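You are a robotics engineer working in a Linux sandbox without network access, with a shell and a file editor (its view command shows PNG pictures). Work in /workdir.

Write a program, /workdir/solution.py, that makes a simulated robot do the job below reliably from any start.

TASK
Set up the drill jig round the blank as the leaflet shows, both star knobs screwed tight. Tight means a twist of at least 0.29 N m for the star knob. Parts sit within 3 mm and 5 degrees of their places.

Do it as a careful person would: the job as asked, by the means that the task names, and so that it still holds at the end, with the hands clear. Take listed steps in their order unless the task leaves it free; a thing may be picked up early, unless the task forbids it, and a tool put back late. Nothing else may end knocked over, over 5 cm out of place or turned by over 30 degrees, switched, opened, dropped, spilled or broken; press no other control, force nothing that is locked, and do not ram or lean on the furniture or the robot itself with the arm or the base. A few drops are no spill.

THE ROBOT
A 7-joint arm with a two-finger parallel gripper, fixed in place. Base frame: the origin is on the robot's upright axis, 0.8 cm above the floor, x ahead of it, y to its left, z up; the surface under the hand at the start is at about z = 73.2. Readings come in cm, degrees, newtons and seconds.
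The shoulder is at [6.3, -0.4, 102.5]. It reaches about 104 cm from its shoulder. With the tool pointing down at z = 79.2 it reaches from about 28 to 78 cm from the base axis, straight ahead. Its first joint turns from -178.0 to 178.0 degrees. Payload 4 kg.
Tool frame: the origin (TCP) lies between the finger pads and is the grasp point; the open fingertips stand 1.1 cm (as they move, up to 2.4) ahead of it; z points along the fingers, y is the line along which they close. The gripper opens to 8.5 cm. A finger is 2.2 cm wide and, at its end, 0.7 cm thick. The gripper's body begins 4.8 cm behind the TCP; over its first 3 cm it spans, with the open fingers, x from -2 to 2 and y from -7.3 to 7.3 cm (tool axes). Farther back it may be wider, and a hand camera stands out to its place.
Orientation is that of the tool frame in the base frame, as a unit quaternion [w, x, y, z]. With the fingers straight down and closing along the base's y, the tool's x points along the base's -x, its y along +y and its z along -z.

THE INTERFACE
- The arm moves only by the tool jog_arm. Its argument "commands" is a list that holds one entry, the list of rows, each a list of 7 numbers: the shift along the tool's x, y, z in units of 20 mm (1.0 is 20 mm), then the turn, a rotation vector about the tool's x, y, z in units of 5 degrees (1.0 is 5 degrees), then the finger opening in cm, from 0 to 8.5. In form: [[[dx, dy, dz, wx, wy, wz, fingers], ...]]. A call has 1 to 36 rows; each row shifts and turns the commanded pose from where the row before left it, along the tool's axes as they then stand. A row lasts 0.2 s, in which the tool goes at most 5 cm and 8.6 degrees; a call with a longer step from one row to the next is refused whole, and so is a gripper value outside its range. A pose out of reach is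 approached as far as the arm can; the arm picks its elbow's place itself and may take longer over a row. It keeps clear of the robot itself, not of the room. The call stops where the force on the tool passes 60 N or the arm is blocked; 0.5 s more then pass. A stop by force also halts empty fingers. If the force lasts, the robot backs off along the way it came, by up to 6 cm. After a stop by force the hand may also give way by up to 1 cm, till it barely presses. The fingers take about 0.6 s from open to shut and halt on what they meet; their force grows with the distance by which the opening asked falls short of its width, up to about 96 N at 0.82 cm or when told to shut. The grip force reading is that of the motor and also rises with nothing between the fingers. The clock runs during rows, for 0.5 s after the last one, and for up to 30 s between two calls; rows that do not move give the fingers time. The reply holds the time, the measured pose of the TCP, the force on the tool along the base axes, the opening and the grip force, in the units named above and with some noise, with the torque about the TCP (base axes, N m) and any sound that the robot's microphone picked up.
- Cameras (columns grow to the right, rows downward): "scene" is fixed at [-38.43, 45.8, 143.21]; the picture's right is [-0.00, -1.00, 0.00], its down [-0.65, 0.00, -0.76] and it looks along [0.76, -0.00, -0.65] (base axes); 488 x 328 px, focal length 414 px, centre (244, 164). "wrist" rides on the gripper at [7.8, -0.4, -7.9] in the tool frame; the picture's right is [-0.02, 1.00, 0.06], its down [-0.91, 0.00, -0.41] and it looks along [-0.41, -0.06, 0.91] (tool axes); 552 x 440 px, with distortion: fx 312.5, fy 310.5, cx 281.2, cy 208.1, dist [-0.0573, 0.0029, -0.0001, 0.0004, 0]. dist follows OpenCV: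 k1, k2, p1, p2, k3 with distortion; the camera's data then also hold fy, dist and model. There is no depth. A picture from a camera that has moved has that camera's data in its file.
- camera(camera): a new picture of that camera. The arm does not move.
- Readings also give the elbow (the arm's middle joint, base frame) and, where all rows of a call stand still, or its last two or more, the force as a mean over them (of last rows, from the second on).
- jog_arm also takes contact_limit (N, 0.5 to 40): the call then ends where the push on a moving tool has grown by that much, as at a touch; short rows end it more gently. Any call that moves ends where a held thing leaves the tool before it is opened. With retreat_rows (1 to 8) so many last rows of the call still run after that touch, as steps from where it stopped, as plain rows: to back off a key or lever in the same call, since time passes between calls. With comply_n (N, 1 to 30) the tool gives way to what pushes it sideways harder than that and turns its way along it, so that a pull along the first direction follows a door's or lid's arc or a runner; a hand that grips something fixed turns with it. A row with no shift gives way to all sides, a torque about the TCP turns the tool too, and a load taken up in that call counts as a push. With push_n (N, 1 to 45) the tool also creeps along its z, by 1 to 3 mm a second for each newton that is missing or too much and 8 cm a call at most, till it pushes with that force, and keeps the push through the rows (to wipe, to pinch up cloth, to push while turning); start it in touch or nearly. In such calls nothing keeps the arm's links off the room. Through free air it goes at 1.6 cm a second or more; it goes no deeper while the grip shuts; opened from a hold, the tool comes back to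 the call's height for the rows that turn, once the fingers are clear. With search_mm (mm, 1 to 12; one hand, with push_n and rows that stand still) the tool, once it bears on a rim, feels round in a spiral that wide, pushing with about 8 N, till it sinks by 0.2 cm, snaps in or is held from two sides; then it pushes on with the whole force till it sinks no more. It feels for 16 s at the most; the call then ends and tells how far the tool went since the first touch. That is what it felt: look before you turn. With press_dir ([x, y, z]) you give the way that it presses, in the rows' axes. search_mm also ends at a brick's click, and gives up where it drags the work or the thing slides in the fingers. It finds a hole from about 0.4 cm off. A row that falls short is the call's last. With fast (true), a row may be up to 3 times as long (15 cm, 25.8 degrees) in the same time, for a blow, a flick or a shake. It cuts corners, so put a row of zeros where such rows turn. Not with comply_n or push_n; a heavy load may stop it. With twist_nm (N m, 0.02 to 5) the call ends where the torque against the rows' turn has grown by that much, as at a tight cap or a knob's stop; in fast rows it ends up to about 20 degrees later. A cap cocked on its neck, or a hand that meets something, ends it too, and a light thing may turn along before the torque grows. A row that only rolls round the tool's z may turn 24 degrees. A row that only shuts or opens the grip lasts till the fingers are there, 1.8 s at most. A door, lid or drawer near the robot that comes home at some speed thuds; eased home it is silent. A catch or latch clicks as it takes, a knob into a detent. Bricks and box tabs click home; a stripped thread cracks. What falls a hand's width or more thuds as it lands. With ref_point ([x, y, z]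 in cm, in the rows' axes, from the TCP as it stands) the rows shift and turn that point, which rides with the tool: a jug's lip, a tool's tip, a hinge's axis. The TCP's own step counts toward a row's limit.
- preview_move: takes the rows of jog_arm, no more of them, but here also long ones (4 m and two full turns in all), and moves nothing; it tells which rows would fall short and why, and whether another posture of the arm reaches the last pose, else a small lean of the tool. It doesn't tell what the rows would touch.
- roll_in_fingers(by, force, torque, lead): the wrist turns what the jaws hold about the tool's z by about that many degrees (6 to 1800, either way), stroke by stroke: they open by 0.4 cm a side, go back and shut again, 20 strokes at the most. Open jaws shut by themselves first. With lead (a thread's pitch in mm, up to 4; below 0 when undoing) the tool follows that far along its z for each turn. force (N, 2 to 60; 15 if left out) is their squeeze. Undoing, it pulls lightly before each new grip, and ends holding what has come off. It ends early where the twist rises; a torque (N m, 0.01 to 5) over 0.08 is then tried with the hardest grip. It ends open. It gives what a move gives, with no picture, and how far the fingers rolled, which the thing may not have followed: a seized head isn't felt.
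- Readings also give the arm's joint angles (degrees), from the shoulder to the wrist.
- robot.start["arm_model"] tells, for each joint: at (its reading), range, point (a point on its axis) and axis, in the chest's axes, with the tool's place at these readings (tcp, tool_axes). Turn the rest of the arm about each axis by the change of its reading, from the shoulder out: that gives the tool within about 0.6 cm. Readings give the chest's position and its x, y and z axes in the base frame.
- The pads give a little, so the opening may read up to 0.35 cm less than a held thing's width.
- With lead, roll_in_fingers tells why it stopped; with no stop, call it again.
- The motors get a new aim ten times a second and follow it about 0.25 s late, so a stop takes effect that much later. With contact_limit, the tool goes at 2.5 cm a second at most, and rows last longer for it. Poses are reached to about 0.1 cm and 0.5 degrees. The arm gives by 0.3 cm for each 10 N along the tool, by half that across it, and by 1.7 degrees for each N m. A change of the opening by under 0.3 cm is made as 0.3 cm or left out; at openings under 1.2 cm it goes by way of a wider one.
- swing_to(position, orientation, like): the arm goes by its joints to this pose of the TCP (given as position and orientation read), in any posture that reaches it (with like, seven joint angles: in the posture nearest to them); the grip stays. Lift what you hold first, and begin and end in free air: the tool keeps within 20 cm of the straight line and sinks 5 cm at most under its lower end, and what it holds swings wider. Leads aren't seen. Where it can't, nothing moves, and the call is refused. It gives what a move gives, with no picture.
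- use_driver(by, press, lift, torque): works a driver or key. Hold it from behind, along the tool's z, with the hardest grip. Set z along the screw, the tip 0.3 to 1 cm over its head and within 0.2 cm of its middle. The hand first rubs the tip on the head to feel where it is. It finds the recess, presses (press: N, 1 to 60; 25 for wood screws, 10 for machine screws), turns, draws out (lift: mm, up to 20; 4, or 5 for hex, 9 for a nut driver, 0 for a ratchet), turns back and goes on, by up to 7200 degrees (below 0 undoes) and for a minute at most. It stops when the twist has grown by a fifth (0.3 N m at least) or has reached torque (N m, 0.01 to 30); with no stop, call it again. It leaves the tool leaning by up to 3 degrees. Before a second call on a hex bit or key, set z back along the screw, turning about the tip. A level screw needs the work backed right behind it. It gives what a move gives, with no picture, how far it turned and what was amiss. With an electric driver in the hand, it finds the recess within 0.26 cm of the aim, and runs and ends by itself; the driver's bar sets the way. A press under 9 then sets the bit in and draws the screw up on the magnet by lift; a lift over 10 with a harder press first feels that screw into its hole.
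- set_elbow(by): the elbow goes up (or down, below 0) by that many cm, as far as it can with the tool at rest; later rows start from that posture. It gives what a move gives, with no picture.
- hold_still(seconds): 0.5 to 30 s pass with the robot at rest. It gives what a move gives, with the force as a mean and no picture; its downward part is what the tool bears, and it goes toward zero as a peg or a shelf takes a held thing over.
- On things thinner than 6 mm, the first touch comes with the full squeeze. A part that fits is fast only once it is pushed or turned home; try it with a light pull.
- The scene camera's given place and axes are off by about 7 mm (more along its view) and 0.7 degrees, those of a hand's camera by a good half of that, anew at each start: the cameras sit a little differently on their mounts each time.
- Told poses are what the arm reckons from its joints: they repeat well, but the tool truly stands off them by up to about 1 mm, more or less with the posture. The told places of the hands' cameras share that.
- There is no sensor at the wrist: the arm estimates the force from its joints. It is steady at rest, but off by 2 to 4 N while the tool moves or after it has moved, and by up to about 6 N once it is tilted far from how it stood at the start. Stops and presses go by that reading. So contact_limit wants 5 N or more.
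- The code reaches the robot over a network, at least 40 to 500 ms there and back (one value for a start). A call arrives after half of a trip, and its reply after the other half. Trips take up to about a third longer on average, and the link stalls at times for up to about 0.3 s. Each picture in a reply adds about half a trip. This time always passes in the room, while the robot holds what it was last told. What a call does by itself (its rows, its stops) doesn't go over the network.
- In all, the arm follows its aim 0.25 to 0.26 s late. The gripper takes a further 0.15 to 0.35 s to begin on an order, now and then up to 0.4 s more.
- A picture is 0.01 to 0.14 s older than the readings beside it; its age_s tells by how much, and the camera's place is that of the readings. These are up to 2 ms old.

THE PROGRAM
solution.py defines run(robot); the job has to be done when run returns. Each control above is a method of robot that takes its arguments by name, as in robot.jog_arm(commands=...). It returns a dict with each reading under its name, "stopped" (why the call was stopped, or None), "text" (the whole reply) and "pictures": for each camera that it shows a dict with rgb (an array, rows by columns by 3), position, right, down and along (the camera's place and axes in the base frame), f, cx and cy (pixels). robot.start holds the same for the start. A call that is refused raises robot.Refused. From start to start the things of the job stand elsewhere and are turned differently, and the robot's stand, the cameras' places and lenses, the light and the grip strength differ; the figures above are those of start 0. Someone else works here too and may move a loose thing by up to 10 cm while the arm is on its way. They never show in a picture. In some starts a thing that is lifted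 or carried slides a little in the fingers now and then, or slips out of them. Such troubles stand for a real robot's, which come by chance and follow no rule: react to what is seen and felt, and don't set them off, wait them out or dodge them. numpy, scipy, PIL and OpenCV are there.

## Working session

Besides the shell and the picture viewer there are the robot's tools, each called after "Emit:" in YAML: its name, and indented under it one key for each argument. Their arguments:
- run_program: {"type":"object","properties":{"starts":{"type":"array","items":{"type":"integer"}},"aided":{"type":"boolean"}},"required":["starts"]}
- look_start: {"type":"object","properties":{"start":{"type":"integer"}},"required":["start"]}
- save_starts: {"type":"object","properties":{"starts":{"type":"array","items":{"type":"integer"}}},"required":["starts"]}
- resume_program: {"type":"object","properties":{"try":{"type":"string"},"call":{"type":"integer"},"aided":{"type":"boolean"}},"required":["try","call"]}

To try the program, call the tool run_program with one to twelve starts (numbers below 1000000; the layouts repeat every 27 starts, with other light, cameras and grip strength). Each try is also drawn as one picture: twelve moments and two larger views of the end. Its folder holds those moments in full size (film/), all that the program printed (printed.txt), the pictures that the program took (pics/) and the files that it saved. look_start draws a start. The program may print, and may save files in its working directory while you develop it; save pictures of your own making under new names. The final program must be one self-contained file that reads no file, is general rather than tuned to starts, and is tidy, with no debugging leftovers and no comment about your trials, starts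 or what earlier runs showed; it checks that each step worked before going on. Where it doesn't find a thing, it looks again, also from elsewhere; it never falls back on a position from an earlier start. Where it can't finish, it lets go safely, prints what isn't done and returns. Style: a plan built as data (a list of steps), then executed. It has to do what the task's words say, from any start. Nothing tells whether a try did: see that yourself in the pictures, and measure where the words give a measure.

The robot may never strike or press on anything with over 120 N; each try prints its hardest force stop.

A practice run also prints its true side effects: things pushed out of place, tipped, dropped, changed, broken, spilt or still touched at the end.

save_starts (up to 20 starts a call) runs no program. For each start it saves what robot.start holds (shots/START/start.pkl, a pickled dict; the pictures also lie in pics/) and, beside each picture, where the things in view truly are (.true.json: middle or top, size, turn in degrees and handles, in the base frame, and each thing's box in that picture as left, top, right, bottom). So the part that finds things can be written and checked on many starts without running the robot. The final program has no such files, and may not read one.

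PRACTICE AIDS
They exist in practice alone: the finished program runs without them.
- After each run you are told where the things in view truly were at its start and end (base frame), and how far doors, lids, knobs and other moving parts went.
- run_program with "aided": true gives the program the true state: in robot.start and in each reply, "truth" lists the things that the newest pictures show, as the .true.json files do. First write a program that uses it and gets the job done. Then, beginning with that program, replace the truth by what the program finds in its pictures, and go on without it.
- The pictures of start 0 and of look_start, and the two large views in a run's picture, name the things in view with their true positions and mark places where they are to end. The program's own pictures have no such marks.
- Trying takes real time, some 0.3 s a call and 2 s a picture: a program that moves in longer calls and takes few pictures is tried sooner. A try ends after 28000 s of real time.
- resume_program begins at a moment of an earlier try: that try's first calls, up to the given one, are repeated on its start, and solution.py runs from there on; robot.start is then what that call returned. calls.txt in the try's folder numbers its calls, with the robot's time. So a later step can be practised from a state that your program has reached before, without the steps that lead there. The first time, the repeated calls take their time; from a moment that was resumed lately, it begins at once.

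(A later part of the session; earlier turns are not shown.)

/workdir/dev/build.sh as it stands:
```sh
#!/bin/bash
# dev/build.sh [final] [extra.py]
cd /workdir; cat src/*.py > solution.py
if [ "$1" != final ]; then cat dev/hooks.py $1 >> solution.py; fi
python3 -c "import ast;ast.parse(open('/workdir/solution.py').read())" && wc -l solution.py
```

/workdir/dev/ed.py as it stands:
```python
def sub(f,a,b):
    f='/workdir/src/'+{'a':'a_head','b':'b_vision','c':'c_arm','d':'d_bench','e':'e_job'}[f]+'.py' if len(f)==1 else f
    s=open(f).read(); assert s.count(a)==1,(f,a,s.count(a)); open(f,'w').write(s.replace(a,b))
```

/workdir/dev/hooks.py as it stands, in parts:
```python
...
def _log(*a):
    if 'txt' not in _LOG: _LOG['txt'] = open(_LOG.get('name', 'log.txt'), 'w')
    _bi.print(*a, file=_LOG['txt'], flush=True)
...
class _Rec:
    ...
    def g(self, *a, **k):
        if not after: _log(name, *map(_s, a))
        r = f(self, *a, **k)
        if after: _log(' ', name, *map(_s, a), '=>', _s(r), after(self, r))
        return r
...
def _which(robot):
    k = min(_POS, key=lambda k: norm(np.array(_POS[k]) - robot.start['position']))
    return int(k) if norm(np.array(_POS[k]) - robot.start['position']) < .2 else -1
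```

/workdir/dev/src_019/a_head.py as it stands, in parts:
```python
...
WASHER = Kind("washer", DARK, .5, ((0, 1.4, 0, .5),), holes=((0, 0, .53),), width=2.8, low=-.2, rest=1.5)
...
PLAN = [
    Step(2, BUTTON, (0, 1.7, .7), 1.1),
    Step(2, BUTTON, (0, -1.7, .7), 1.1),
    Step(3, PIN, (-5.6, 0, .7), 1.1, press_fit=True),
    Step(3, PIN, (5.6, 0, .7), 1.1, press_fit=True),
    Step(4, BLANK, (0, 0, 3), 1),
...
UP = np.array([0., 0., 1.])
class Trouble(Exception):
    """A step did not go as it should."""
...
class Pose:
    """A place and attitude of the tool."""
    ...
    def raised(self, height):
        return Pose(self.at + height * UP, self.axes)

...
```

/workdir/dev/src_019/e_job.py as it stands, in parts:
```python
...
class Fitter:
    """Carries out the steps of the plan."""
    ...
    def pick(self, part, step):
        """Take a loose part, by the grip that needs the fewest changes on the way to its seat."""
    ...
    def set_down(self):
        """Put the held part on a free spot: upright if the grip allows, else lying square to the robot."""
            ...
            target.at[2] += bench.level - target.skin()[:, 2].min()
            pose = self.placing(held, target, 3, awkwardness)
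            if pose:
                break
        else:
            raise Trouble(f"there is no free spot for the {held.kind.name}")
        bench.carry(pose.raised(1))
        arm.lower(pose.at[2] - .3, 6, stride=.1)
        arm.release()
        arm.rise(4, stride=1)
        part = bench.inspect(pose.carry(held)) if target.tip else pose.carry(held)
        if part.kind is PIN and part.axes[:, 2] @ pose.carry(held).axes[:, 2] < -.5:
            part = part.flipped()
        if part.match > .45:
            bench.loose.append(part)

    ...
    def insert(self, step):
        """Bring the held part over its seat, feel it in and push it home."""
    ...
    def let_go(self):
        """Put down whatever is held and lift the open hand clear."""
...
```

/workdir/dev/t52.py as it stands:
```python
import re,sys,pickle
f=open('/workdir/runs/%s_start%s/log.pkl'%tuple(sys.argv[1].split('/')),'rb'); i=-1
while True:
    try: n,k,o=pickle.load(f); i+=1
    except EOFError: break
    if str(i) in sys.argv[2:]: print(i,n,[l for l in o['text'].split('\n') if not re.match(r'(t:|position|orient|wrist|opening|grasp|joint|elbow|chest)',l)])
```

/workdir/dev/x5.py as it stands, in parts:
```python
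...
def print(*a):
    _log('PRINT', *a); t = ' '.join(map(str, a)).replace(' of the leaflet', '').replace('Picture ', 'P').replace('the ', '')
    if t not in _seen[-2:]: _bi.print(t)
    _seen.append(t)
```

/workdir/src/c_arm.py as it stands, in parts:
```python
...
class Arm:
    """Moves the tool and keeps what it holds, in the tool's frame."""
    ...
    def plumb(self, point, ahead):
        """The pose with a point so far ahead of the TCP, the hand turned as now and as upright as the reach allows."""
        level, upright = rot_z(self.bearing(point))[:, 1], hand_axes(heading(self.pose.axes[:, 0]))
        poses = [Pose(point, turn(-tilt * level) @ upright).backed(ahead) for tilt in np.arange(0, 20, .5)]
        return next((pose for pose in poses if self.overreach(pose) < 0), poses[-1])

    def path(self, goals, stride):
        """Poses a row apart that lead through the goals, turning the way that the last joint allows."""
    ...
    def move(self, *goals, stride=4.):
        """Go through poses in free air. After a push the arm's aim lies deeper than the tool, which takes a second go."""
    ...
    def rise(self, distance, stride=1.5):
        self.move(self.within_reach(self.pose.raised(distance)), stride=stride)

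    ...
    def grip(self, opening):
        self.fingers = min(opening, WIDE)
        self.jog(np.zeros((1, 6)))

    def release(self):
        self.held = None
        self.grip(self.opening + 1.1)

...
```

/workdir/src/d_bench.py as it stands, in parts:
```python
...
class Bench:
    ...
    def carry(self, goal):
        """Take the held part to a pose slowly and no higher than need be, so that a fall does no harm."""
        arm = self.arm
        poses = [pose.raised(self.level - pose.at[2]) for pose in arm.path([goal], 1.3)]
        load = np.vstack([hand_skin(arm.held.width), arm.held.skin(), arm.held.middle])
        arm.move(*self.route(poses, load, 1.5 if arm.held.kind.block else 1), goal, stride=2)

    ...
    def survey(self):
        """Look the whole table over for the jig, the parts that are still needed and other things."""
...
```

```bash
cd /workdir && cat > dev/t56.py <<'E'
import re,glob,numpy as np
def tip(o): return 1.1 + 5.5 * (np.sqrt(1 - ((o / 2 - .5) / 5.715) ** 2) - .754)
import sys
for f in sorted(glob.glob('runs/%s_*/log.txt'%sys.argv[1])):
    L=open(f).read().split('\n'); lvl=None
    for i,l in enumerate(L):
        m=re.search(r'find_jig.*<jig base \[([^\]]*)\].* s(\d\.\d+)',l)
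        if m: lvl=float(m[1].split()[2]); s=float(m[2])
        m=re.search(r'refind <washer .* => <washer \[([^\]]*)\] y\S+ t(\S+) .*err \[([^\]]*)\] tilt (\S+)',l)
        if m and lvl and float(m[1].split()[2])<lvl+.5 and float(m[2])<20:
            err=np.array(m[3].split(),float); z=float(m[1].split()[2])-err[2]
            out=[]
            for l2 in L[i+2:i+8]:
                q=re.search(r'g(\S+) .*<\[([^\]]*)\] \[([^\]]*)\]> F\[([^\]]*)\].* op(\S+)',l2)
                if q and len(out)<3: out.append('dz%.2f tilt%.0f F%s op%s'%(float(q[2].split()[2])-z-tip(2.8*s),float(q[3].split()[1]),q[4].split()[2],q[5]))
                if 'PRINT' in l2: out.append(l2[-25:]); break
            print(f[5:-8],'s%.2f'%s,err[:2],'|'.join(out))
E
python3 dev/t56.py '01[3-9]'
```

```text
013_start13 s1.02 [-0.07 -0.14] dz0.03 tilt0 F2. op4.12/0|dz0.08 tilt0 F1. op2.85/94|dz8.61 tilt0 F0. op2.85/94
014_start1 s1.07 [-0.09 -0.01] dz0.10 tilt-0 F0. op4.28/0|dz0.13 tilt-0 F0. op2.99/35|dz8.89 tilt-0 F-1. op2.99/36
014_start8 s1.07 [-0.03 -0.06] dz0.02 tilt-0 F-0. op4.32/0|dz0.04 tilt0 F-0. op2.96/86|dz8.90 tilt-0 F-1. op2.96/87
016_start23 s1.03 [ 0.03 -0.05] dz0.10 tilt0 F0. op4.22/0|dz0.11 tilt0 F1. op2.89/66|dz8.64 tilt0 F0. op2.89/66
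016_start28 s1.07 [ 0.08 -0.02] dz0.04 tilt-0 F0. op4.29/0|dz0.06 tilt-0 F1. op2.97/40|dz8.93 tilt0 F-1. op2.97/40
016_start29 s1.04 [ 0.02 -0.03] dz0.20 tilt-0 F3. op4.16/0|dz0.19 tilt0 F3. op2.92/44|dz8.72 tilt-0 F1. op2.92/44
016_start29 s1.04 [-0.   -0.08] dz0.20 tilt0 F2. op4.24/0|dz0.20 tilt0 F2. op2.88/44|dz8.79 tilt0 F0. op2.83/44
016_start32 s1.01 [-0.02  0.04] dz0.41 tilt-0 F8. op4.16/1|dz0.49 tilt0 F7. op0.00/51|ingers missed the washer.
016_start32 s1.01 [0.05 0.  ] dz0.41 tilt-0 F7. op4.20/1|dz0.58 tilt-0 F6. op0.00/50|ingers missed the washer.
016_start32 s1.01 [-0.03  0.02] dz0.42 tilt-0 F7. op4.20/1|dz0.58 tilt0 F8. op0.00/43|ingers missed the washer.
016_start4 s1.05 [ 0.02 -0.03] dz0.16 tilt0 F2. op4.28/0|dz0.21 tilt-0 F1. op2.92/33|dz8.84 tilt-1 F2. op2.92/33
017_start122 s0.96 [ 0.05 -0.06] dz0.18 tilt0 F1. op4.03/0|dz0.19 tilt0 F2. op2.67/96|dz8.16 tilt0 F-1. op2.67/95
017_start20 s0.96 [0.06 0.05] dz0.05 tilt-0 F4. op4.05/0|dz0.06 tilt-0 F4. op2.65/44|dz8.08 tilt-0 F4. op2.65/44
017_start21 s0.98 [ 0.01 -0.02] dz0.06 tilt0 F1. op4.07/0|dz0.10 tilt0 F1. op2.72/67|dz8.18 tilt0 F-0. op2.72/66
017_start25 s0.96 [-0.  -0.1] dz0.34 tilt16 F2. op3.99/0|dz0.61 tilt16 F3. op0.00/20|ingers missed the washer.
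017_start25 s0.96 [ 0.13 -0.1 ] dz0.36 tilt16 F1. op3.99/0|dz0.61 tilt16 F4. op0.00/20|ingers missed the washer.
017_start25 s0.96 [-0.   -0.18] dz0.31 tilt16 F2. op3.99/0|dz0.60 tilt16 F5. op0.00/20|ingers missed the washer.
017_start25 s0.96 [ 0.01 -0.1 ] dz0.43 tilt28 F1. op3.99/0|dz0.63 tilt28 F4. op0.00/20|ingers missed the washer.
017_start25 s0.96 [ 0.06 -0.13] dz0.51 tilt28 F5. op3.99/0|dz0.64 tilt28 F6. op0.00/20|ingers missed the washer.
017_start25 s0.96 [-0.04 -0.13] dz0.34 tilt28 F5. op3.99/0|dz0.63 tilt28 F7. op0.00/24|ingers missed the washer.
017_start25 s0.96 [-0.03 -0.09] dz1.01 tilt16 F8. op4.20/0|dz0.62 tilt16 F5. op0.00/24|ingers missed the washer.
017_start29 s1.04 [ 0.02 -0.03] dz0.18 tilt-0 F2. op4.24/0|dz0.21 tilt-0 F2. op2.88/44|dz8.83 tilt0 F0. op2.88/44
017_start32 s1.01 [ 0.03 -0.04] dz0.10 tilt0 F-0. op4.12/0|dz0.09 tilt-0 F0. op2.79/60|dz4.01 tilt-0 F0. op0.00/32| washer left the fingers.
017_start32 s1.01 [-0.03 -0.01] dz0.02 tilt-0 F1. op4.12/0|dz0.03 tilt-0 F1. op2.76/61|dz8.48 tilt0 F2. op2.76/61
017_start33 s1.00 [-0.02 -0.05] dz0.12 tilt-0 F1. op4.10/0|dz0.16 tilt0 F2. op2.77/89|dz8.53 tilt0 F1. op2.77/89
017_start95 s0.96 [-0.13 -0.15] dz-0.00 tilt0 F0. op4.04/0|dz0.08 tilt0 F1. op2.68/40|dz8.11 tilt0 F0. op2.68/40
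019_start108 s0.94 [-0.12  0.06] dz0.11 tilt-0 F-0. op3.92/0|dz1.23 tilt0 F6. op0.00/62|ingers missed the washer.
019_start108 s0.94 [-0.11 -0.03] dz0.41 tilt-0 F6. op3.92/1|dz0.56 tilt0 F7. op0.00/69|ingers missed the washer.
019_start108 s0.94 [-0.15 -0.09] dz0.07 tilt0 F-0. op3.92/0|dz0.23 tilt0 F9. op2.52/95|dz0.51 tilt0 F-0. op0.00/70| washer left the fingers.
019_start115 s0.98 [-0.07 -0.08] dz0.05 tilt0 F1. op4.05/0|dz0.06 tilt0 F1. op2.72/58|dz8.14 tilt0 F-0. op2.72/58
019_start117 s0.98 [-0.04  0.04] dz0.13 tilt0 F0. op4.04/0|dz0.22 tilt0 F2. op2.72/66|dz0.66 tilt0 F-3. op0.00/48| washer left the fingers.
019_start117 s0.98 [-0.14  0.13] dz0.06 tilt0 F1. op4.04/0|dz0.18 tilt0 F0. op2.68/66|dz8.19 tilt0 F-1. op2.68/66
019_start120 s0.98 [-0.07 -0.13] dz0.08 tilt-0 F2. op4.03/0|dz0.12 tilt-0 F1. op2.69/47|dz8.22 tilt0 F0. op2.69/47
```

```bash
cd /workdir && python3 dev/replay.py 3 019/108:78,90,102 && grep -n 'def find_clutter' -A32 src/b_vision.py
```

```text
Traceback (most recent call last):
  File "/workdir/dev/replay.py", line 16, in <module>
    im=pic(R,int(n)); cv2.putText(im,d+':'+n,(5,20),0,.7,(0,255,0),2); ims.append(im)
  File "/workdir/dev/replay.py", line 10, in pic
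    def pic(R,n): return dec(R[n][2])['pictures']['wrist']['rgb'][...,::-1].copy()
                         ~~~~~~~~~~~~~~~~~~~~~~~~^^^^^^^^^
KeyError: 'wrist'
```

View /tmp/a.png

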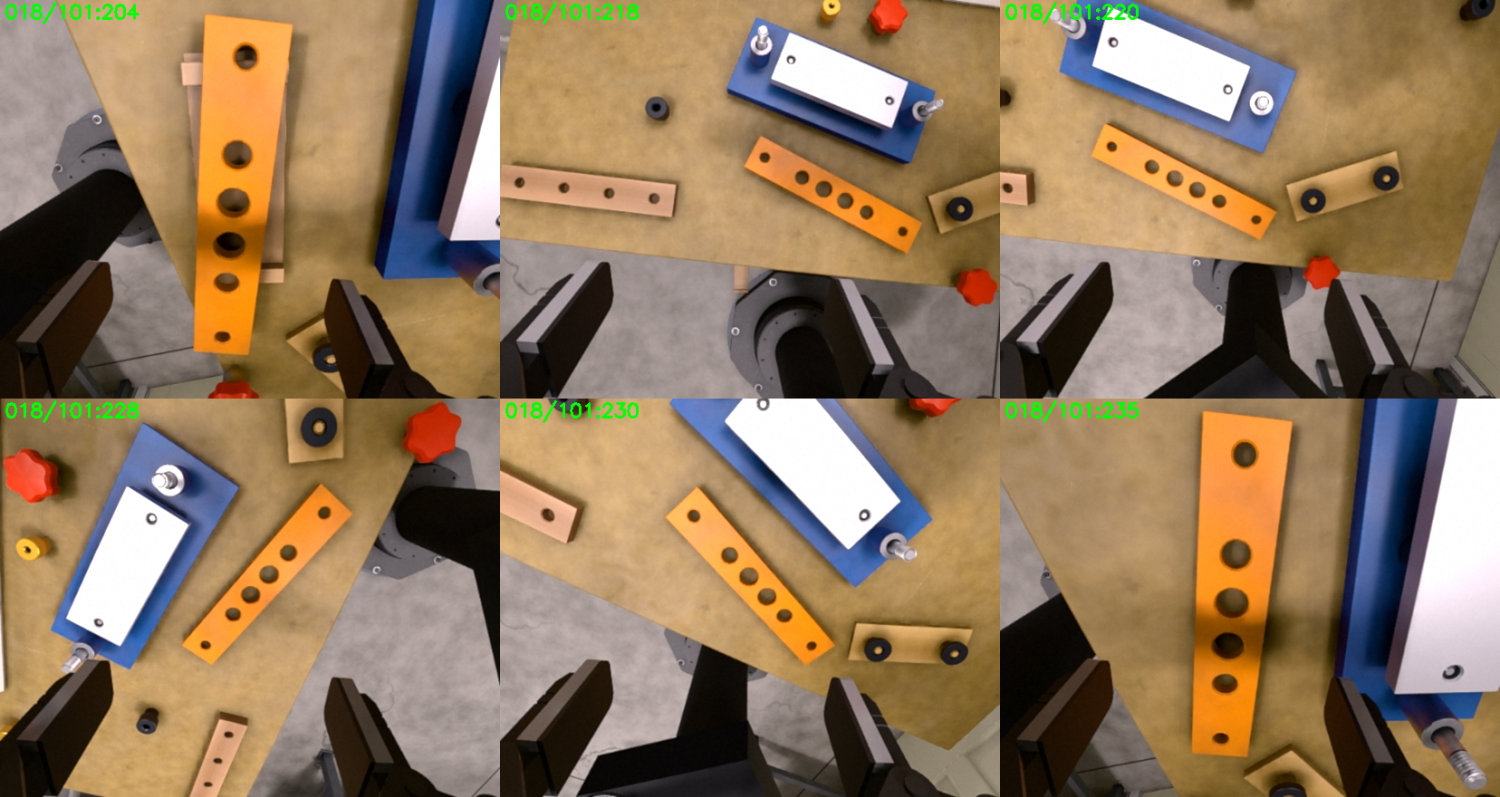

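```bash
cd /workdir && python3 dev/replay.py 3 019/108:349,379,411 && grep -n 'def find_clutter' -A32 src/b_vision.py; python3 dev/t52.py 019/108 352 414 415| cut -c1-600
```

```text
522:def find_clutter(views, chart, bodies, table):
523-    """Points on the edges of unknown things, at every height at which the views agree on them."""
524-    views, points = [view.without(bodies) for view in views], []
525-    apart = np.min([body.distance(chart.points + body.top[2] * UP) for body in bodies
526-                    if body.at[2] < table.at[2] + .7], 0) > 1.1
527-    for height in np.arange(.4, 3.7, .4):
528-        cells = np.hypot(*chart.edge_field(views, table.at[2] + height)) > .55
529-        labels, _ = ndimage.label(cells & apart & (table.margin(chart.points) > 1.2 + height / 2), np.ones((3, 3)))
530-        cells = (labels > 0) & (np.bincount(labels.ravel())[labels] > 20)
531-        points.append(chart.points[cells][::4] + (table.at[2] + height) * UP)
532-    return np.vstack(points)
533-
534-
352 jog_arm ['mean force: [-0.99, 1.21, 0.74]', 'moment: [-0.37, -0.12, 0.11]']
414 jog_arm ['mean force: [-2.79, 1.05, 0.44]', 'moment: [-0.23, -0.7, 0.19]']
415 jog_arm ['moment: [-0.2, -0.19, -0.04]', 'heard: thud', 'stopped in row 1: the held thing left the tool; the commanded pose is now the measured one']
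```

View /tmp/a.png

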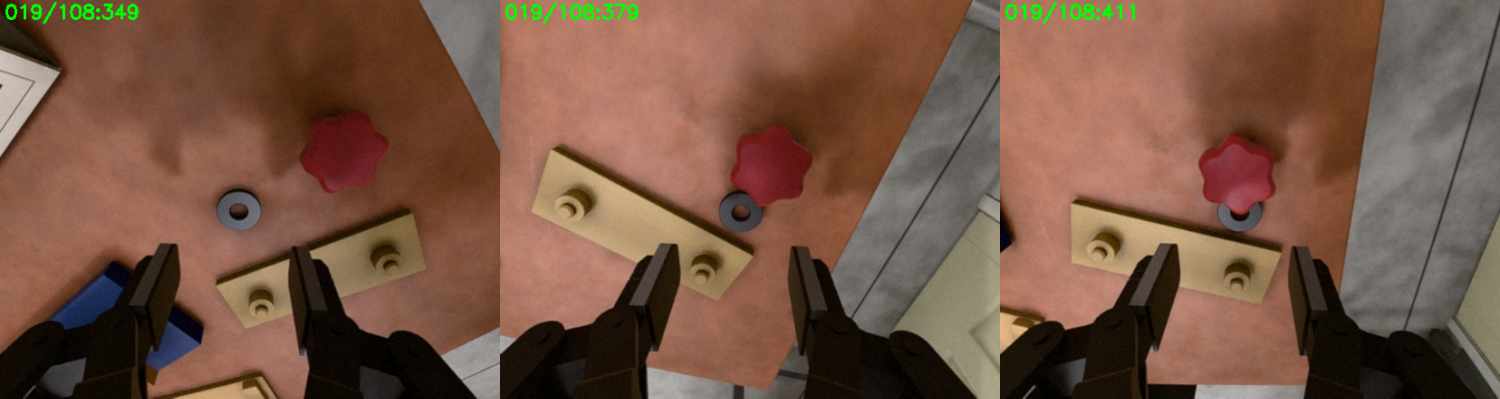

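```bash
cd /workdir && cat dev/t52.py; python3 - <<'E'
import sys; sys.path.insert(0,'dev')
import pickle,numpy as np,glob
np.set_printoptions(precision=2,suppress=True,linewidth=200)
def load(p):
    f=open(p,'rb')
    while True:
        try: yield pickle.load(f)
        except EOFError: return
for i,(n,k,o) in enumerate(load('runs/019_start111/log.pkl')):
    if i in (259,269): print(np.array(k['commands'][0])[:3], o['elbow'])
for p in sorted(glob.glob('runs/01[6-9]*/log.pkl')):
    for i,(n,k,o) in enumerate(load(p)):
        t=o.get('text','')
        if n!='set_elbow' and 'out of reach' in t:
            print(p[5:-8],i,n,np.round(o['position']),np.round(o['joint angles']),t[t.index('out of reach')+48:][:110].replace('\n',' '))
E
```

```text
import re,sys,pickle
f=open('/workdir/runs/%s_start%s/log.pkl'%tuple(sys.argv[1].split('/')),'rb'); i=-1
while True:
    try: n,k,o=pickle.load(f); i+=1
    except EOFError: break
    if str(i) in sys.argv[2:]: print(i,n,[l for l in o['text'].split('\n') if not re.match(r'(t:|position|orient|wrist|opening|grasp|joint|elbow|chest)',l)])
[[ 0.    0.    0.   -0.    0.   -0.    8.5 ]
 [ 0.51  1.6   0.28 -0.   -0.63 -0.    8.5 ]
 [ 0.52  1.6   0.25 -0.   -0.63 -0.    8.5 ]] [5.51, 14.09, 142.11]
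[[ 0.    0.    0.   -0.   -0.    0.    8.5 ]
 [ 0.48  1.6   0.3   0.   -0.64  0.01  8.5 ]
 [ 0.5   1.6   0.28  0.   -0.64  0.01  8.5 ]] [15.51, 16.9, 139.8]
017_start95 743 jog_arm [30. 69. 82.] [ 77.  64.  15.  43. -12.  64. -10.] row 1 (row 1: the arm can't take that pose from this posture; short by 0.0 cm and 3.0 degrees) joints allow a 
019_start111 259 jog_arm [19. 48. 95.] [ 94.  19.  15. 108.  13.  34. -40.] row 2 (row 2: the arm would meet the robot's body; short by 3.4 cm and 3.0 degrees) joints allow a turn about 
019_start118 9 jog_arm [49. 33. 90.] [175. -62.  91. 104.  84.  77. -78.] row 4 (row 4: joint 1 at its end (1 is at the shoulder); short by 0.2 cm and 5.0 degrees) joints allow a turn 
019_start118 19 jog_arm [49. 33. 90.] [175. -62.  91. 103.  84.  78. -78.] row 4 (row 4: joint 1 at its end (1 is at the shoulder); short by 0.2 cm and 4.0 degrees) joints allow a turn 
019_start118 29 jog_arm [49. 33. 90.] [175. -64.  90. 103.  85.  80. -79.] row 4 (row 4: joint 1 at its end (1 is at the shoulder); short by 0.2 cm and 3.0 degrees) joints allow a turn 
019_start118 39 jog_arm [49. 33. 90.] [175. -63.  91. 104.  84.  78. -78.] row 4 (row 4: joint 1 at its end (1 is at the shoulder); short by 0.2 cm and 4.0 degrees) joints allow a turn 
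019_start118 49 jog_arm [49. 33. 90.] [175. -62.  92. 103.  84.  77. -79.] row 4 (row 4: joint 1 at its end (1 is at the shoulder); short by 0.2 cm and 3.0 degrees) joints allow a turn 
019_start118 59 jog_arm [49. 33. 90.] [175. -58.  96. 104.  80.  72. -78.] row 4 (row 4: joint 1 at its end (1 is at the shoulder); short by 0.2 cm and 3.0 degrees) joints allow a turn 
019_start118 60 jog_arm [49. 33. 90.] [175. -63.  91. 103.  84.  78. -80.] row 1 (row 1: joint 1 at its end (1 is at the shoulder); short by 0.2 cm and 6.0 degrees) joints allow a turn 
019_start118 70 jog_arm [49. 33. 90.] [175. -64.  90. 103.  84.  79. -79.] row 4 (row 4: joint 1 at its end (1 is at the shoulder); short by 0.2 cm and 3.0 degrees) joints allow a turn 
019_start118 80 jog_arm [49. 33. 90.] [175. -60.  94. 104.  82.  75. -78.] row 4 (row 4: joint 1 at its end (1 is at the shoulder); short by 0.2 cm and 4.0 degrees) joints allow a turn 
```

```bash
cd /workdir && python3 - <<'E'
exec(open('dev/ed.py').read())
sub('e','''        arm.release()
        arm.rise(2)
        return twist''','''        arm.release()
        arm.move(arm.plumb(arm.pose.at + 2 * UP, 0), stride=.7)
        return twist''')
import pickle,numpy as np
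pos={}
for s,r in ((108,'019'),(117,'019'),(122,'019'),(33,'017')):
    pos[str(s)]=np.round(pickle.load(open(f'runs/{r}_start{s}/log.pkl','rb'))[2]['position'],1).tolist()
open('dev/x7.py','w').write('''# flat washer: hard against gentle grip
_POS = %r
_plain = _run
def _run(robot):
    if _which(robot) < 0: return _plain(robot)
    f = Fitter(robot); arm, bench = f.arm, f.bench; bench.survey(); grip = Arm.grip; mode = [0]; res = []
    def grip2(s, o): return grip(s, o if o or not mode[0] else 2.8 * bench.base.scale - mode[0])
    Arm.grip = grip2
    for i in range(19):
        mode[0] = .3 if 0 < i < 10 else 0
        ws = [b for b in bench.loose if b.kind is WASHER]
        if not ws: break
        w = min(ws, key=lambda b: b.at[2]); flat = w.at[2] < bench.level + .5
        try:
            f.pick(w, PLAN[12])
            if not flat: f.set_down(); res.append('p'); continue
            pose, held = arm.pose, arm.held
            arm.rise(2); arm.move(Pose(pose.at + [2, 0, 2], pose.axes), pose.raised(1)); 
            if arm.opening < held.width - .22: arm.held = None; raise Trouble('gone')
            arm.move(pose.raised(.2), stride=.5); arm.release(); arm.rise(4); bench.loose.append(replace(w, at=np.array([*pose.carry(held).at[:2], bench.level]))); res.append('g' if mode[0] else 'H')
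        except Trouble as t:
            _log('PRINT', t); res.append('(%%s %%s)' %% (mode[0], str(t)[-22:])); f.let_go(); bench.survey()
    print(' '.join(res))
''' % pos)
E
dev/build.sh dev/x7.py
```

```text
1799 solution.py
```

Emit:
run_program:
  starts: [108,117,122,33,118,163,160,150,154,158]
  aided: true

```text
start 108: the program ran to its end; ended at 458 s after 240 calls; force stops 0; side effects: none; picture: runs/021_start108/film.png
truly, at the start (base frame, cm): jig base middle [42.3, 53.0, 76.7], turned -41.0 degrees; locating pin middle [69.6, 44.5, 74.8], turned -61.0 degrees; rest button middle [5.5, 62.1, 74.3], turned 57.0 degrees; locating pin middle [27.7, 57.7, 74.8], turned -15.0 degrees; rest button middle [56.0, 45.5, 74.3], turned -102.0 degrees; aluminium blank middle [15.4, 72.7, 73.8], turned 39.0 degrees; bush plate middle [36.2, 44.5, 74.9], turned 138.0 degrees; gold drill bush middle [26.8, 63.6, 74.3], turned -7.0 degrees; black drill bush middle [44.7, 30.4, 74.3], turned 65.0 degrees; black drill bush middle [49.2, 31.2, 74.3], turned 178.0 degrees; gold drill bush middle [41.7, 63.1, 74.3], turned 85.0 degrees; spacer middle [41.2, 66.6, 74.7], turned -61.0 degrees; thick washer middle [51.3, 39.3, 75.0], turned 126.0 degrees; spacer middle [19.1, 64.9, 74.7], turned -161.0 degrees; thick washer middle [55.8, 32.2, 75.0], turned -77.0 degrees; star knob middle [28.1, 69.0, 74.7], turned -165.0 degrees
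truly, at the end (base frame, cm): jig base middle [42.3, 53.0, 76.7], turned -41.0 degrees; locating pin middle [69.6, 44.5, 74.8], turned -61.0 degrees; aluminium blank middle [15.4, 72.7, 73.8], turned 39.0 degrees; bush plate middle [36.2, 44.5, 74.9], turned 138.0 degrees; gold drill bush middle [26.8, 63.6, 74.3], turned -7.0 degrees; black drill bush middle [44.7, 30.4, 74.3], turned 65.0 degrees; black drill bush middle [49.2, 31.2, 74.3], turned 178.0 degrees; gold drill bush middle [41.7, 63.1, 74.3], turned 85.0 degrees; spacer middle [41.2, 66.6, 74.7], turned -61.0 degrees; thick washer middle [51.3, 39.3, 75.0], turned 126.0 degrees; spacer middle [19.1, 64.9, 74.7], turned -161.0 degrees; thick washer middle [50.4, 28.1, 73.5], turned -21.0 degrees; star knob middle [28.1, 69.0, 74.7], turned -165.0 degrees; star knob middle [62.4, 37.2, 74.7], turned 142.0 degrees; washer pegs middle [53.6, 35.8, 74.2], turned -57.0 degrees; plate rest middle [35.9, 43.3, 73.8], turned -59.0 degrees
p g g g g g g g g g H H H (0 gers missed the washer) H H H H H

start 117: the program ran to its end; ended at 547 s after 283 calls; force stops 0; side effects: none; picture: runs/021_start117/film.png
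truly, at the start (base frame, cm): jig base middle [30.0, 51.1, 78.2], turned -39.0 degrees; locating pin middle [16.4, 59.0, 76.3], turned 102.0 degrees; rest button middle [4.2, 59.5, 75.8], turned -72.0 degrees; locating pin middle [-1.7, 61.5, 76.3], turned 127.0 degrees; rest button middle [60.3, 45.8, 75.8], turned 25.0 degrees; aluminium blank middle [11.1, 61.8, 75.3], turned 66.0 degrees; bush plate middle [25.6, 40.4, 76.3], turned 148.0 degrees; gold drill bush middle [13.4, 53.0, 75.8], turned -162.0 degrees; black drill bush middle [19.4, 68.2, 75.8], turned -35.0 degrees; black drill bush middle [7.6, 75.0, 75.8], turned -54.0 degrees; gold drill bush middle [21.3, 33.7, 75.8], turned 171.0 degrees; spacer middle [13.0, 40.3, 76.1], turned 178.0 degrees; thick washer middle [41.6, 32.2, 76.3], turned -163.0 degrees; spacer middle [55.2, 30.0, 76.1], turned 90.0 degrees; thick washer middle [49.9, 31.3, 76.3], turned 178.0 degrees; star knob middle [44.8, 43.1, 76.2], turned -39.0 degrees
truly, at the end (base frame, cm): jig base middle [30.0, 51.1, 78.2], turned -39.0 degrees; locating pin middle [16.4, 59.0, 76.3], turned 102.0 degrees; rest button middle [4.2, 59.5, 75.8], turned -72.0 degrees; locating pin middle [-1.7, 61.5, 76.3], turned 127.0 degrees; rest button middle [60.3, 45.8, 75.8], turned 25.0 degrees; aluminium blank middle [11.1, 61.8, 75.3], turned 66.0 degrees; bush plate middle [25.6, 40.4, 76.3], turned 148.0 degrees; gold drill bush middle [13.4, 53.0, 75.8], turned -162.0 degrees; black drill bush middle [19.4, 68.2, 75.8], turned -35.0 degrees; black drill bush middle [7.6, 75.0, 75.8], turned -54.0 degrees; gold drill bush middle [21.3, 33.7, 75.8], turned 171.0 degrees; spacer middle [13.0, 40.3, 76.1], turned 178.0 degrees; thick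 washer middle [55.7, 46.9, 74.9], turned 141.0 degrees; spacer middle [55.2, 30.0, 76.1], turned 90.0 degrees; thick washer middle [49.9, 31.3, 76.3], turned 178.0 degrees; star knob middle [44.8, 43.1, 76.2], turned -39.0 degrees
p g g g g g (0.3 gone) g g (0.3 gone) H H H H H H H (0 gers missed the washer) H

start 122: the program ran to its end; ended at 420 s after 241 calls; force stops 0; side effects: none; picture: runs/021_start122/film.png
truly, at the start (base frame, cm): jig base middle [36.4, 63.3, 77.5], turned -44.0 degrees; locating pin middle [21.9, 64.5, 75.6], turned 9.0 degrees; rest button middle [42.0, 43.8, 75.1], turned 91.0 degrees; locating pin middle [36.1, 36.6, 75.6], turned 163.0 degrees; rest button middle [23.6, 74.4, 75.1], turned 56.0 degrees; aluminium blank middle [14.0, 76.6, 74.6], turned -28.0 degrees; bush plate middle [27.8, 46.4, 75.8], turned 141.0 degrees; gold drill bush middle [52.3, 30.7, 75.1], turned 151.0 degrees; black drill bush middle [45.2, 35.3, 75.1], turned 62.0 degrees; black drill bush middle [11.8, 65.3, 75.1], turned -161.0 degrees; gold drill bush middle [16.3, 87.0, 75.1], turned -43.0 degrees; spacer middle [38.0, 46.5, 75.5], turned -32.0 degrees; thick washer middle [47.9, 41.6, 75.7], turned -31.0 degrees; spacer middle [57.2, 51.6, 75.5], turned -173.0 degrees; thick washer middle [54.9, 36.6, 75.7], turned 134.0 degrees; star knob middle [7.5, 70.1, 75.5], turned 88.0 degrees
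truly, at the end (base frame, cm): jig base middle [36.4, 63.3, 77.5], turned -44.0 degrees; locating pin middle [21.9, 64.5, 75.6], turned 9.0 degrees; rest button middle [42.0, 43.8, 75.1], turned 91.0 degrees; locating pin middle [36.1, 36.6, 75.6], turned 163.0 degrees; rest button middle [23.6, 74.4, 75.1], turned 56.0 degrees; aluminium blank middle [14.0, 76.6, 74.6], turned -28.0 degrees; bush plate middle [27.8, 46.4, 75.8], turned 141.0 degrees; gold drill bush middle [52.3, 30.7, 75.1], turned 151.0 degrees; black drill bush middle [45.2, 35.3, 75.1], turned 62.0 degrees; black drill bush middle [11.8, 65.3, 75.1], turned -161.0 degrees; gold drill bush middle [16.3, 87.0, 75.1], turned -43.0 degrees; spacer middle [38.0, 46.5, 75.5], turned -32.0 degrees; thick washer middle [47.9, 41.6, 75.7], turned -31.0 degrees; spacer middle [57.2, 51.6, 75.5], turned -173.0 degrees; thick washer middle [47.4, 49.1, 74.3], turned 159.0 degrees; star knob middle [7.5, 70.1, 75.5], turned 88.0 degrees
p g g g g g g g g g H (0 asher left the fingers) H H H H H H H

start 33: the program ran to its end; ended at 367 s after 221 calls; force stops 0; side effects: none; picture: runs/021_start33/film.png
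truly, at the start (base frame, cm): jig base middle [37.2, 42.5, 78.5], turned 152.0 degrees; locating pin middle [4.5, 46.7, 76.5], turned -108.0 degrees; rest button middle [11.6, 51.0, 76.0], turned -157.0 degrees; locating pin middle [16.2, 66.9, 76.5], turned 129.0 degrees; rest button middle [24.8, 50.1, 76.0], turned -75.0 degrees; aluminium blank middle [21.6, 58.2, 75.4], turned -142.0 degrees; bush plate middle [27.9, 29.0, 76.5], turned 148.0 degrees; gold drill bush middle [33.9, 56.9, 76.0], turned 147.0 degrees; black drill bush middle [47.6, 16.6, 76.0], turned 177.0 degrees; black drill bush middle [17.0, 73.5, 76.0], turned -74.0 degrees; gold drill bush middle [11.8, 56.9, 76.0], turned 38.0 degrees; spacer middle [49.4, 34.0, 76.3], turned 6.0 degrees; thick washer middle [50.2, 24.4, 76.6], turned 97.0 degrees; spacer middle [16.4, 49.7, 76.3], turned -118.0 degrees; thick washer middle [53.8, 17.5, 76.6], turned -64.0 degrees; star knob middle [68.8, 37.4, 76.4], turned 170.0 degrees
truly, at the end (base frame, cm): jig base middle [37.2, 42.5, 78.5], turned 152.0 degrees; locating pin middle [4.5, 46.7, 76.5], turned -108.0 degrees; rest button middle [11.6, 51.0, 76.0], turned -157.0 degrees; locating pin middle [16.2, 66.9, 76.5], turned 129.0 degrees; rest button middle [24.8, 50.1, 76.0], turned -75.0 degrees; aluminium blank middle [21.6, 58.2, 75.4], turned -142.0 degrees; bush plate middle [27.9, 29.0, 76.5], turned 148.0 degrees; gold drill bush middle [33.9, 56.9, 76.0], turned 147.0 degrees; black drill bush middle [47.6, 16.6, 76.0], turned 177.0 degrees; black drill bush middle [17.0, 73.5, 76.0], turned -74.0 degrees; gold drill bush middle [11.8, 56.9, 76.0], turned 38.0 degrees; spacer middle [49.4, 34.0, 76.3], turned 6.0 degrees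; thick washer middle [50.2, 24.4, 76.6], turned 97.0 degrees; spacer middle [16.4, 49.7, 76.3], turned -118.0 degrees; thick washer middle [57.2, 28.1, 75.1], turned -71.0 degrees; star knob middle [68.8, 37.4, 76.4], turned 170.0 degrees
p g g g g g g g g g H H H H H H H H H

start 118: the program ran to its end; ended at 1152 s after 423 calls; force stops 0; side effects: none; picture: runs/021_start118/film.png
truly, at the start (base frame, cm): jig base middle [52.5, 35.9, 77.4], turned 131.0 degrees; locating pin middle [30.0, 50.6, 75.5], turned 110.0 degrees; rest button middle [56.7, 9.4, 75.0], turned -86.0 degrees; locating pin middle [14.1, 42.7, 75.5], turned 15.0 degrees; rest button middle [33.2, 39.0, 75.0], turned -85.0 degrees; aluminium blank middle [34.0, 58.8, 74.5], turned -67.0 degrees; bush plate middle [34.3, 23.7, 75.5], turned 100.0 degrees; gold drill bush middle [25.4, 55.5, 75.0], turned -3.0 degrees; black drill bush middle [22.1, 34.3, 75.0], turned 71.0 degrees; black drill bush middle [39.4, 48.5, 75.0], turned -53.0 degrees; gold drill bush middle [9.3, 48.9, 75.0], turned 75.0 degrees; spacer middle [68.6, 15.0, 75.3], turned -70.0 degrees; thick washer middle [48.2, 19.2, 75.7], turned 96.0 degrees; spacer middle [40.8, 34.0, 75.3], turned -106.0 degrees; thick washer middle [48.2, 11.5, 75.7], turned -98.0 degrees; star knob middle [60.7, 23.2, 75.4], turned -23.0 degrees
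truly, at the end (base frame, cm): jig base middle [52.4, 35.7, 77.4], turned 132.0 degrees; aluminium blank middle [52.4, 35.8, 77.4], turned 132.0 degrees; bush plate middle [52.4, 35.7, 79.1], turned -48.0 degrees; gold drill bush middle [55.2, 32.7, 79.5], turned -38.0 degrees; black drill bush middle [51.5, 36.7, 79.5], turned 144.0 degrees; black drill bush middle [53.4, 34.7, 79.5], turned 17.0 degrees; gold drill bush middle [49.7, 38.7, 79.5], turned 63.0 degrees; spacer middle [46.4, 42.3, 77.1], turned 39.0 degrees; thick washer middle [46.5, 42.2, 79.8], turned -5.0 degrees; star knob middle [58.3, 29.2, 81.6], turned -15.0 degrees; star knob middle [46.5, 42.2, 81.6], turned -97.0 degrees; drill jig leaflet middle [62.4, 49.7, 87.2], turned -51.0 degrees; plate rest middle [36.1, 26.0, 74.5], turned -70.0 degrees; pin rail middle [21.5, 43.1, 74.5], turned -51.0 degrees; washer pegs middle [48.2, 15.4, 74.8], turned -91.0 degrees
The jig is set up and both knobs are tight.

start 163: the program ran to its end; ended at 1569 s after 706 calls; force stops 0; side effects: none; picture: runs/021_start163/film.png
truly, at the start (base frame, cm): jig base middle [43.3, 42.0, 78.8], turned -34.0 degrees; locating pin middle [19.6, 55.8, 76.7], turned -147.0 degrees; rest button middle [8.2, 48.9, 76.2], turned 41.0 degrees; locating pin middle [38.8, 57.4, 76.7], turned 134.0 degrees; rest button middle [43.5, 32.0, 76.2], turned -40.0 degrees; aluminium blank middle [58.7, 24.3, 75.6], turned -38.0 degrees; bush plate middle [36.6, 30.4, 76.6], turned -41.0 degrees; gold drill bush middle [67.2, 18.8, 76.2], turned -5.0 degrees; black drill bush middle [53.4, 15.8, 76.2], turned -45.0 degrees; black drill bush middle [28.6, 56.9, 76.2], turned 87.0 degrees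; gold drill bush middle [25.8, 53.8, 76.2], turned 45.0 degrees; spacer middle [22.5, 63.8, 76.5], turned 45.0 degrees; thick washer middle [34.5, 61.0, 76.6], turned -44.0 degrees; spacer middle [22.1, 59.2, 76.5], turned -154.0 degrees; thick washer middle [28.0, 66.8, 76.6], turned 126.0 degrees; star knob middle [59.6, 35.8, 76.6], turned 139.0 degrees
truly, at the end (base frame, cm): jig base middle [43.2, 42.5, 78.8], turned -34.0 degrees; locating pin middle [38.2, 45.9, 77.4], turned -85.0 degrees; locating pin middle [48.2, 39.2, 77.4], turned 115.0 degrees; aluminium blank middle [43.2, 42.5, 78.8], turned -34.0 degrees; bush plate middle [38.8, 37.0, 75.5], turned -35.0 degrees; black drill bush middle [53.4, 15.8, 76.2], turned -45.0 degrees; black drill bush middle [29.1, 56.9, 76.2], turned 93.0 degrees; gold drill bush middle [25.7, 53.5, 76.2], turned 44.0 degrees; spacer middle [51.2, 37.1, 78.5], turned -46.0 degrees; thick washer middle [34.5, 61.0, 76.6], turned -44.0 degrees; spacer middle [35.2, 48.0, 78.5], turned 6.0 degrees; thick washer middle [28.0, 66.8, 76.6], turned 126.0 degrees; star knob middle [59.6, 35.8, 76.6], turned 139.0 degrees; star knob middle [54.7, 9.8, 76.6], turned -32.0 degrees; plate rest middle [36.6, 30.4, 75.5], turned -41.0 degrees; drill jig leaflet middle [59.0, 57.0, 88.8], turned -45.0 degrees
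Picture 5 of the leaflet: the spacer is not where it was.
Picture 5 of the leaflet: the spacer does not go in.
Picture 5 of the leaflet: the spacer does not go in.
Picture 6 of the leaflet: the bush plate left the fingers.
Picture 6 of the leaflet: the fingers met something on their way to the bush plate.
Picture 6 of the leaflet: the fingers met something on their way to the bush plate.
Picture 6 of the leaflet: the fingers met something on their way to the bush plate.
Picture 6 of the leaflet: the fingers met something on their way to the bush plate.
Picture 6 of the leaflet: the fingers met something on their way to the bush plate.
Picture 6 of the leaflet: the fingers met something on their way to the bush plate.
Picture 6 of the leaflet: the fingers missed the bush plate.
Stopped. Not fitted: bush plate, gold bush, gold bush, black bush, black bush, washer, washer, star knob, star knob

start 160: the program ran to its end; ended at 1507 s after 567 calls; force stops 1, the hardest at 60 N; side effects: none; picture: runs/021_start160/film.png
truly, at the start (base frame, cm): jig base middle [49.7, 42.7, 78.5], turned -49.0 degrees; locating pin middle [18.7, 58.9, 76.6], turned -153.0 degrees; rest button middle [38.9, 40.8, 76.1], turned 10.0 degrees; locating pin middle [26.0, 40.6, 76.6], turned 57.0 degrees; rest button middle [70.2, 23.3, 76.1], turned 113.0 degrees; aluminium blank middle [36.5, 56.3, 75.6], turned -136.0 degrees; bush plate middle [36.6, 33.3, 76.7], turned -54.0 degrees; gold drill bush middle [46.4, 24.3, 76.1], turned -73.0 degrees; black drill bush middle [36.9, 45.3, 76.1], turned 173.0 degrees; black drill bush middle [30.0, 66.5, 76.1], turned 66.0 degrees; gold drill bush middle [40.3, 69.5, 76.1], turned -154.0 degrees; spacer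 middle [26.8, 54.9, 76.4], turned 165.0 degrees; thick washer middle [56.3, 26.7, 76.7], turned -5.0 degrees; spacer middle [31.0, 61.0, 76.4], turned -129.0 degrees; thick washer middle [63.6, 24.9, 76.7], turned -20.0 degrees; star knob middle [55.6, 13.3, 76.5], turned -33.0 degrees
truly, at the end (base frame, cm): 
Picture 2 of the leaflet: the rest button left the fingers.
Picture 9 of the leaflet: the star knob is not in its seat.
Picture 9 of the leaflet: the jig is not where it was.
Picture 9 of the leaflet: the star knob is not in its seat.
The jig is set up and both knobs are tight.

start 150: the program ran to its end; ended at 1099 s after 365 calls; force stops 0; side effects: none; picture: runs/021_start150/film.png
truly, at the start (base frame, cm): jig base middle [29.1, 54.8, 78.8], turned -36.0 degrees; locating pin middle [4.9, 61.6, 76.7], turned -47.0 degrees; rest button middle [-2.5, 66.0, 76.1], turned 36.0 degrees; locating pin middle [26.5, 46.2, 76.7], turned 39.0 degrees; rest button middle [3.6, 77.1, 76.1], turned -28.0 degrees; aluminium blank middle [11.9, 70.1, 75.5], turned -54.0 degrees; bush plate middle [17.0, 40.6, 76.7], turned 162.0 degrees; gold drill bush middle [37.9, 29.0, 76.1], turned -103.0 degrees; black drill bush middle [42.7, 44.4, 76.1], turned -112.0 degrees; black drill bush middle [0.2, 49.9, 76.1], turned 18.0 degrees; gold drill bush middle [12.6, 53.2, 76.1], turned 175.0 degrees; spacer middle [28.7, 65.5, 76.5], turned -60.0 degrees; thick washer middle [42.5, 38.3, 76.8], turned -72.0 degrees; spacer middle [10.1, 58.6, 76.5], turned -153.0 degrees; thick washer middle [48.4, 32.7, 76.8], turned -58.0 degrees; star knob middle [29.7, 32.2, 76.6], turned 109.0 degrees
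truly, at the end (base frame, cm): 
The jig is set up and both knobs are tight.

start 154: the program ran to its end; ended at 973 s after 385 calls; force stops 0; side effects: none; picture: runs/021_start154/film.png
truly, at the start (base frame, cm): jig base middle [40.9, 44.8, 77.1], turned -45.0 degrees; locating pin middle [55.6, 15.5, 75.2], turned 85.0 degrees; rest button middle [26.9, 53.7, 74.7], turned 179.0 degrees; locating pin middle [29.4, 76.8, 75.2], turned -121.0 degrees; rest button middle [17.0, 62.0, 74.7], turned -65.0 degrees; aluminium blank middle [24.5, 66.1, 74.2], turned -29.0 degrees; bush plate middle [30.7, 35.8, 75.2], turned -40.0 degrees; gold drill bush middle [34.3, 60.3, 74.7], turned -72.0 degrees; black drill bush middle [35.0, 40.2, 74.7], turned -166.0 degrees; black drill bush middle [32.3, 56.1, 74.7], turned -140.0 degrees; gold drill bush middle [42.5, 19.7, 74.7], turned -59.0 degrees; spacer middle [31.8, 42.6, 75.0], turned 97.0 degrees; thick washer middle [52.6, 34.4, 75.3], turned 116.0 degrees; spacer middle [69.0, 27.8, 75.0], turned 164.0 degrees; thick washer middle [57.9, 29.1, 75.3], turned 142.0 degrees; star knob middle [41.9, 54.9, 75.1], turned 178.0 degrees
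truly, at the end (base frame, cm): 
The jig is set up and both knobs are tight.

start 158: the program ran to its end; ended at 957 s after 357 calls; force stops 0; side effects: none; picture: runs/021_start158/film.png
truly, at the start (base frame, cm): jig base middle [43.2, 48.6, 78.2], turned -54.0 degrees; locating pin middle [36.1, 42.5, 76.2], turned 168.0 degrees; rest button middle [48.4, 19.8, 75.7], turned -19.0 degrees; locating pin middle [24.1, 73.6, 76.2], turned 166.0 degrees; rest button middle [19.1, 70.3, 75.7], turned 26.0 degrees; aluminium blank middle [30.5, 73.0, 75.1], turned -63.0 degrees; bush plate middle [34.0, 33.2, 76.1], turned 125.0 degrees; gold drill bush middle [28.3, 65.4, 75.7], turned 178.0 degrees; black drill bush middle [58.9, 37.9, 75.7], turned 113.0 degrees; black drill bush middle [22.2, 45.2, 75.7], turned -22.0 degrees; gold drill bush middle [43.5, 61.5, 75.7], turned -59.0 degrees; spacer middle [25.2, 60.0, 76.0], turned -153.0 degrees; thick washer middle [54.9, 29.8, 76.3], turned 122.0 degrees; spacer middle [28.2, 52.2, 76.0], turned 126.0 degrees; thick washer middle [57.1, 21.8, 76.3], turned 84.0 degrees; star knob middle [54.6, 46.8, 76.1], turned 127.0 degrees
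truly, at the end (base frame, cm): jig base middle [43.2, 48.6, 78.2], turned -54.0 degrees; rest button middle [44.6, 49.7, 76.4], turned -6.0 degrees; aluminium blank middle [43.2, 48.6, 78.2], turned -54.0 degrees; bush plate middle [43.2, 48.6, 79.9], turned 126.0 degrees; gold drill bush middle [40.7, 52.1, 80.4], turned 160.0 degrees; black drill bush middle [44.1, 47.5, 80.4], turned -148.0 degrees; black drill bush middle [42.4, 49.8, 80.4], turned 31.0 degrees; gold drill bush middle [45.8, 45.1, 80.4], turned -5.0 degrees; spacer middle [37.7, 56.1, 77.9], turned -101.0 degrees; thick washer middle [48.7, 41.0, 80.7], turned -173.0 degrees; thick washer middle [37.7, 56.1, 80.7], turned 147.0 degrees; star knob middle [48.7, 41.1, 82.6], turned 54.0 degrees; star knob middle [37.7, 56.1, 82.6], turned 101.0 degrees; drill jig leaflet middle [60.7, 60.5, 88.2], turned -51.0 degrees; plate rest middle [33.6, 35.1, 75.0], turned -45.0 degrees; pin rail middle [15.8, 59.0, 75.1], turned -52.0 degrees
The jig is set up and both knobs are tight.
```

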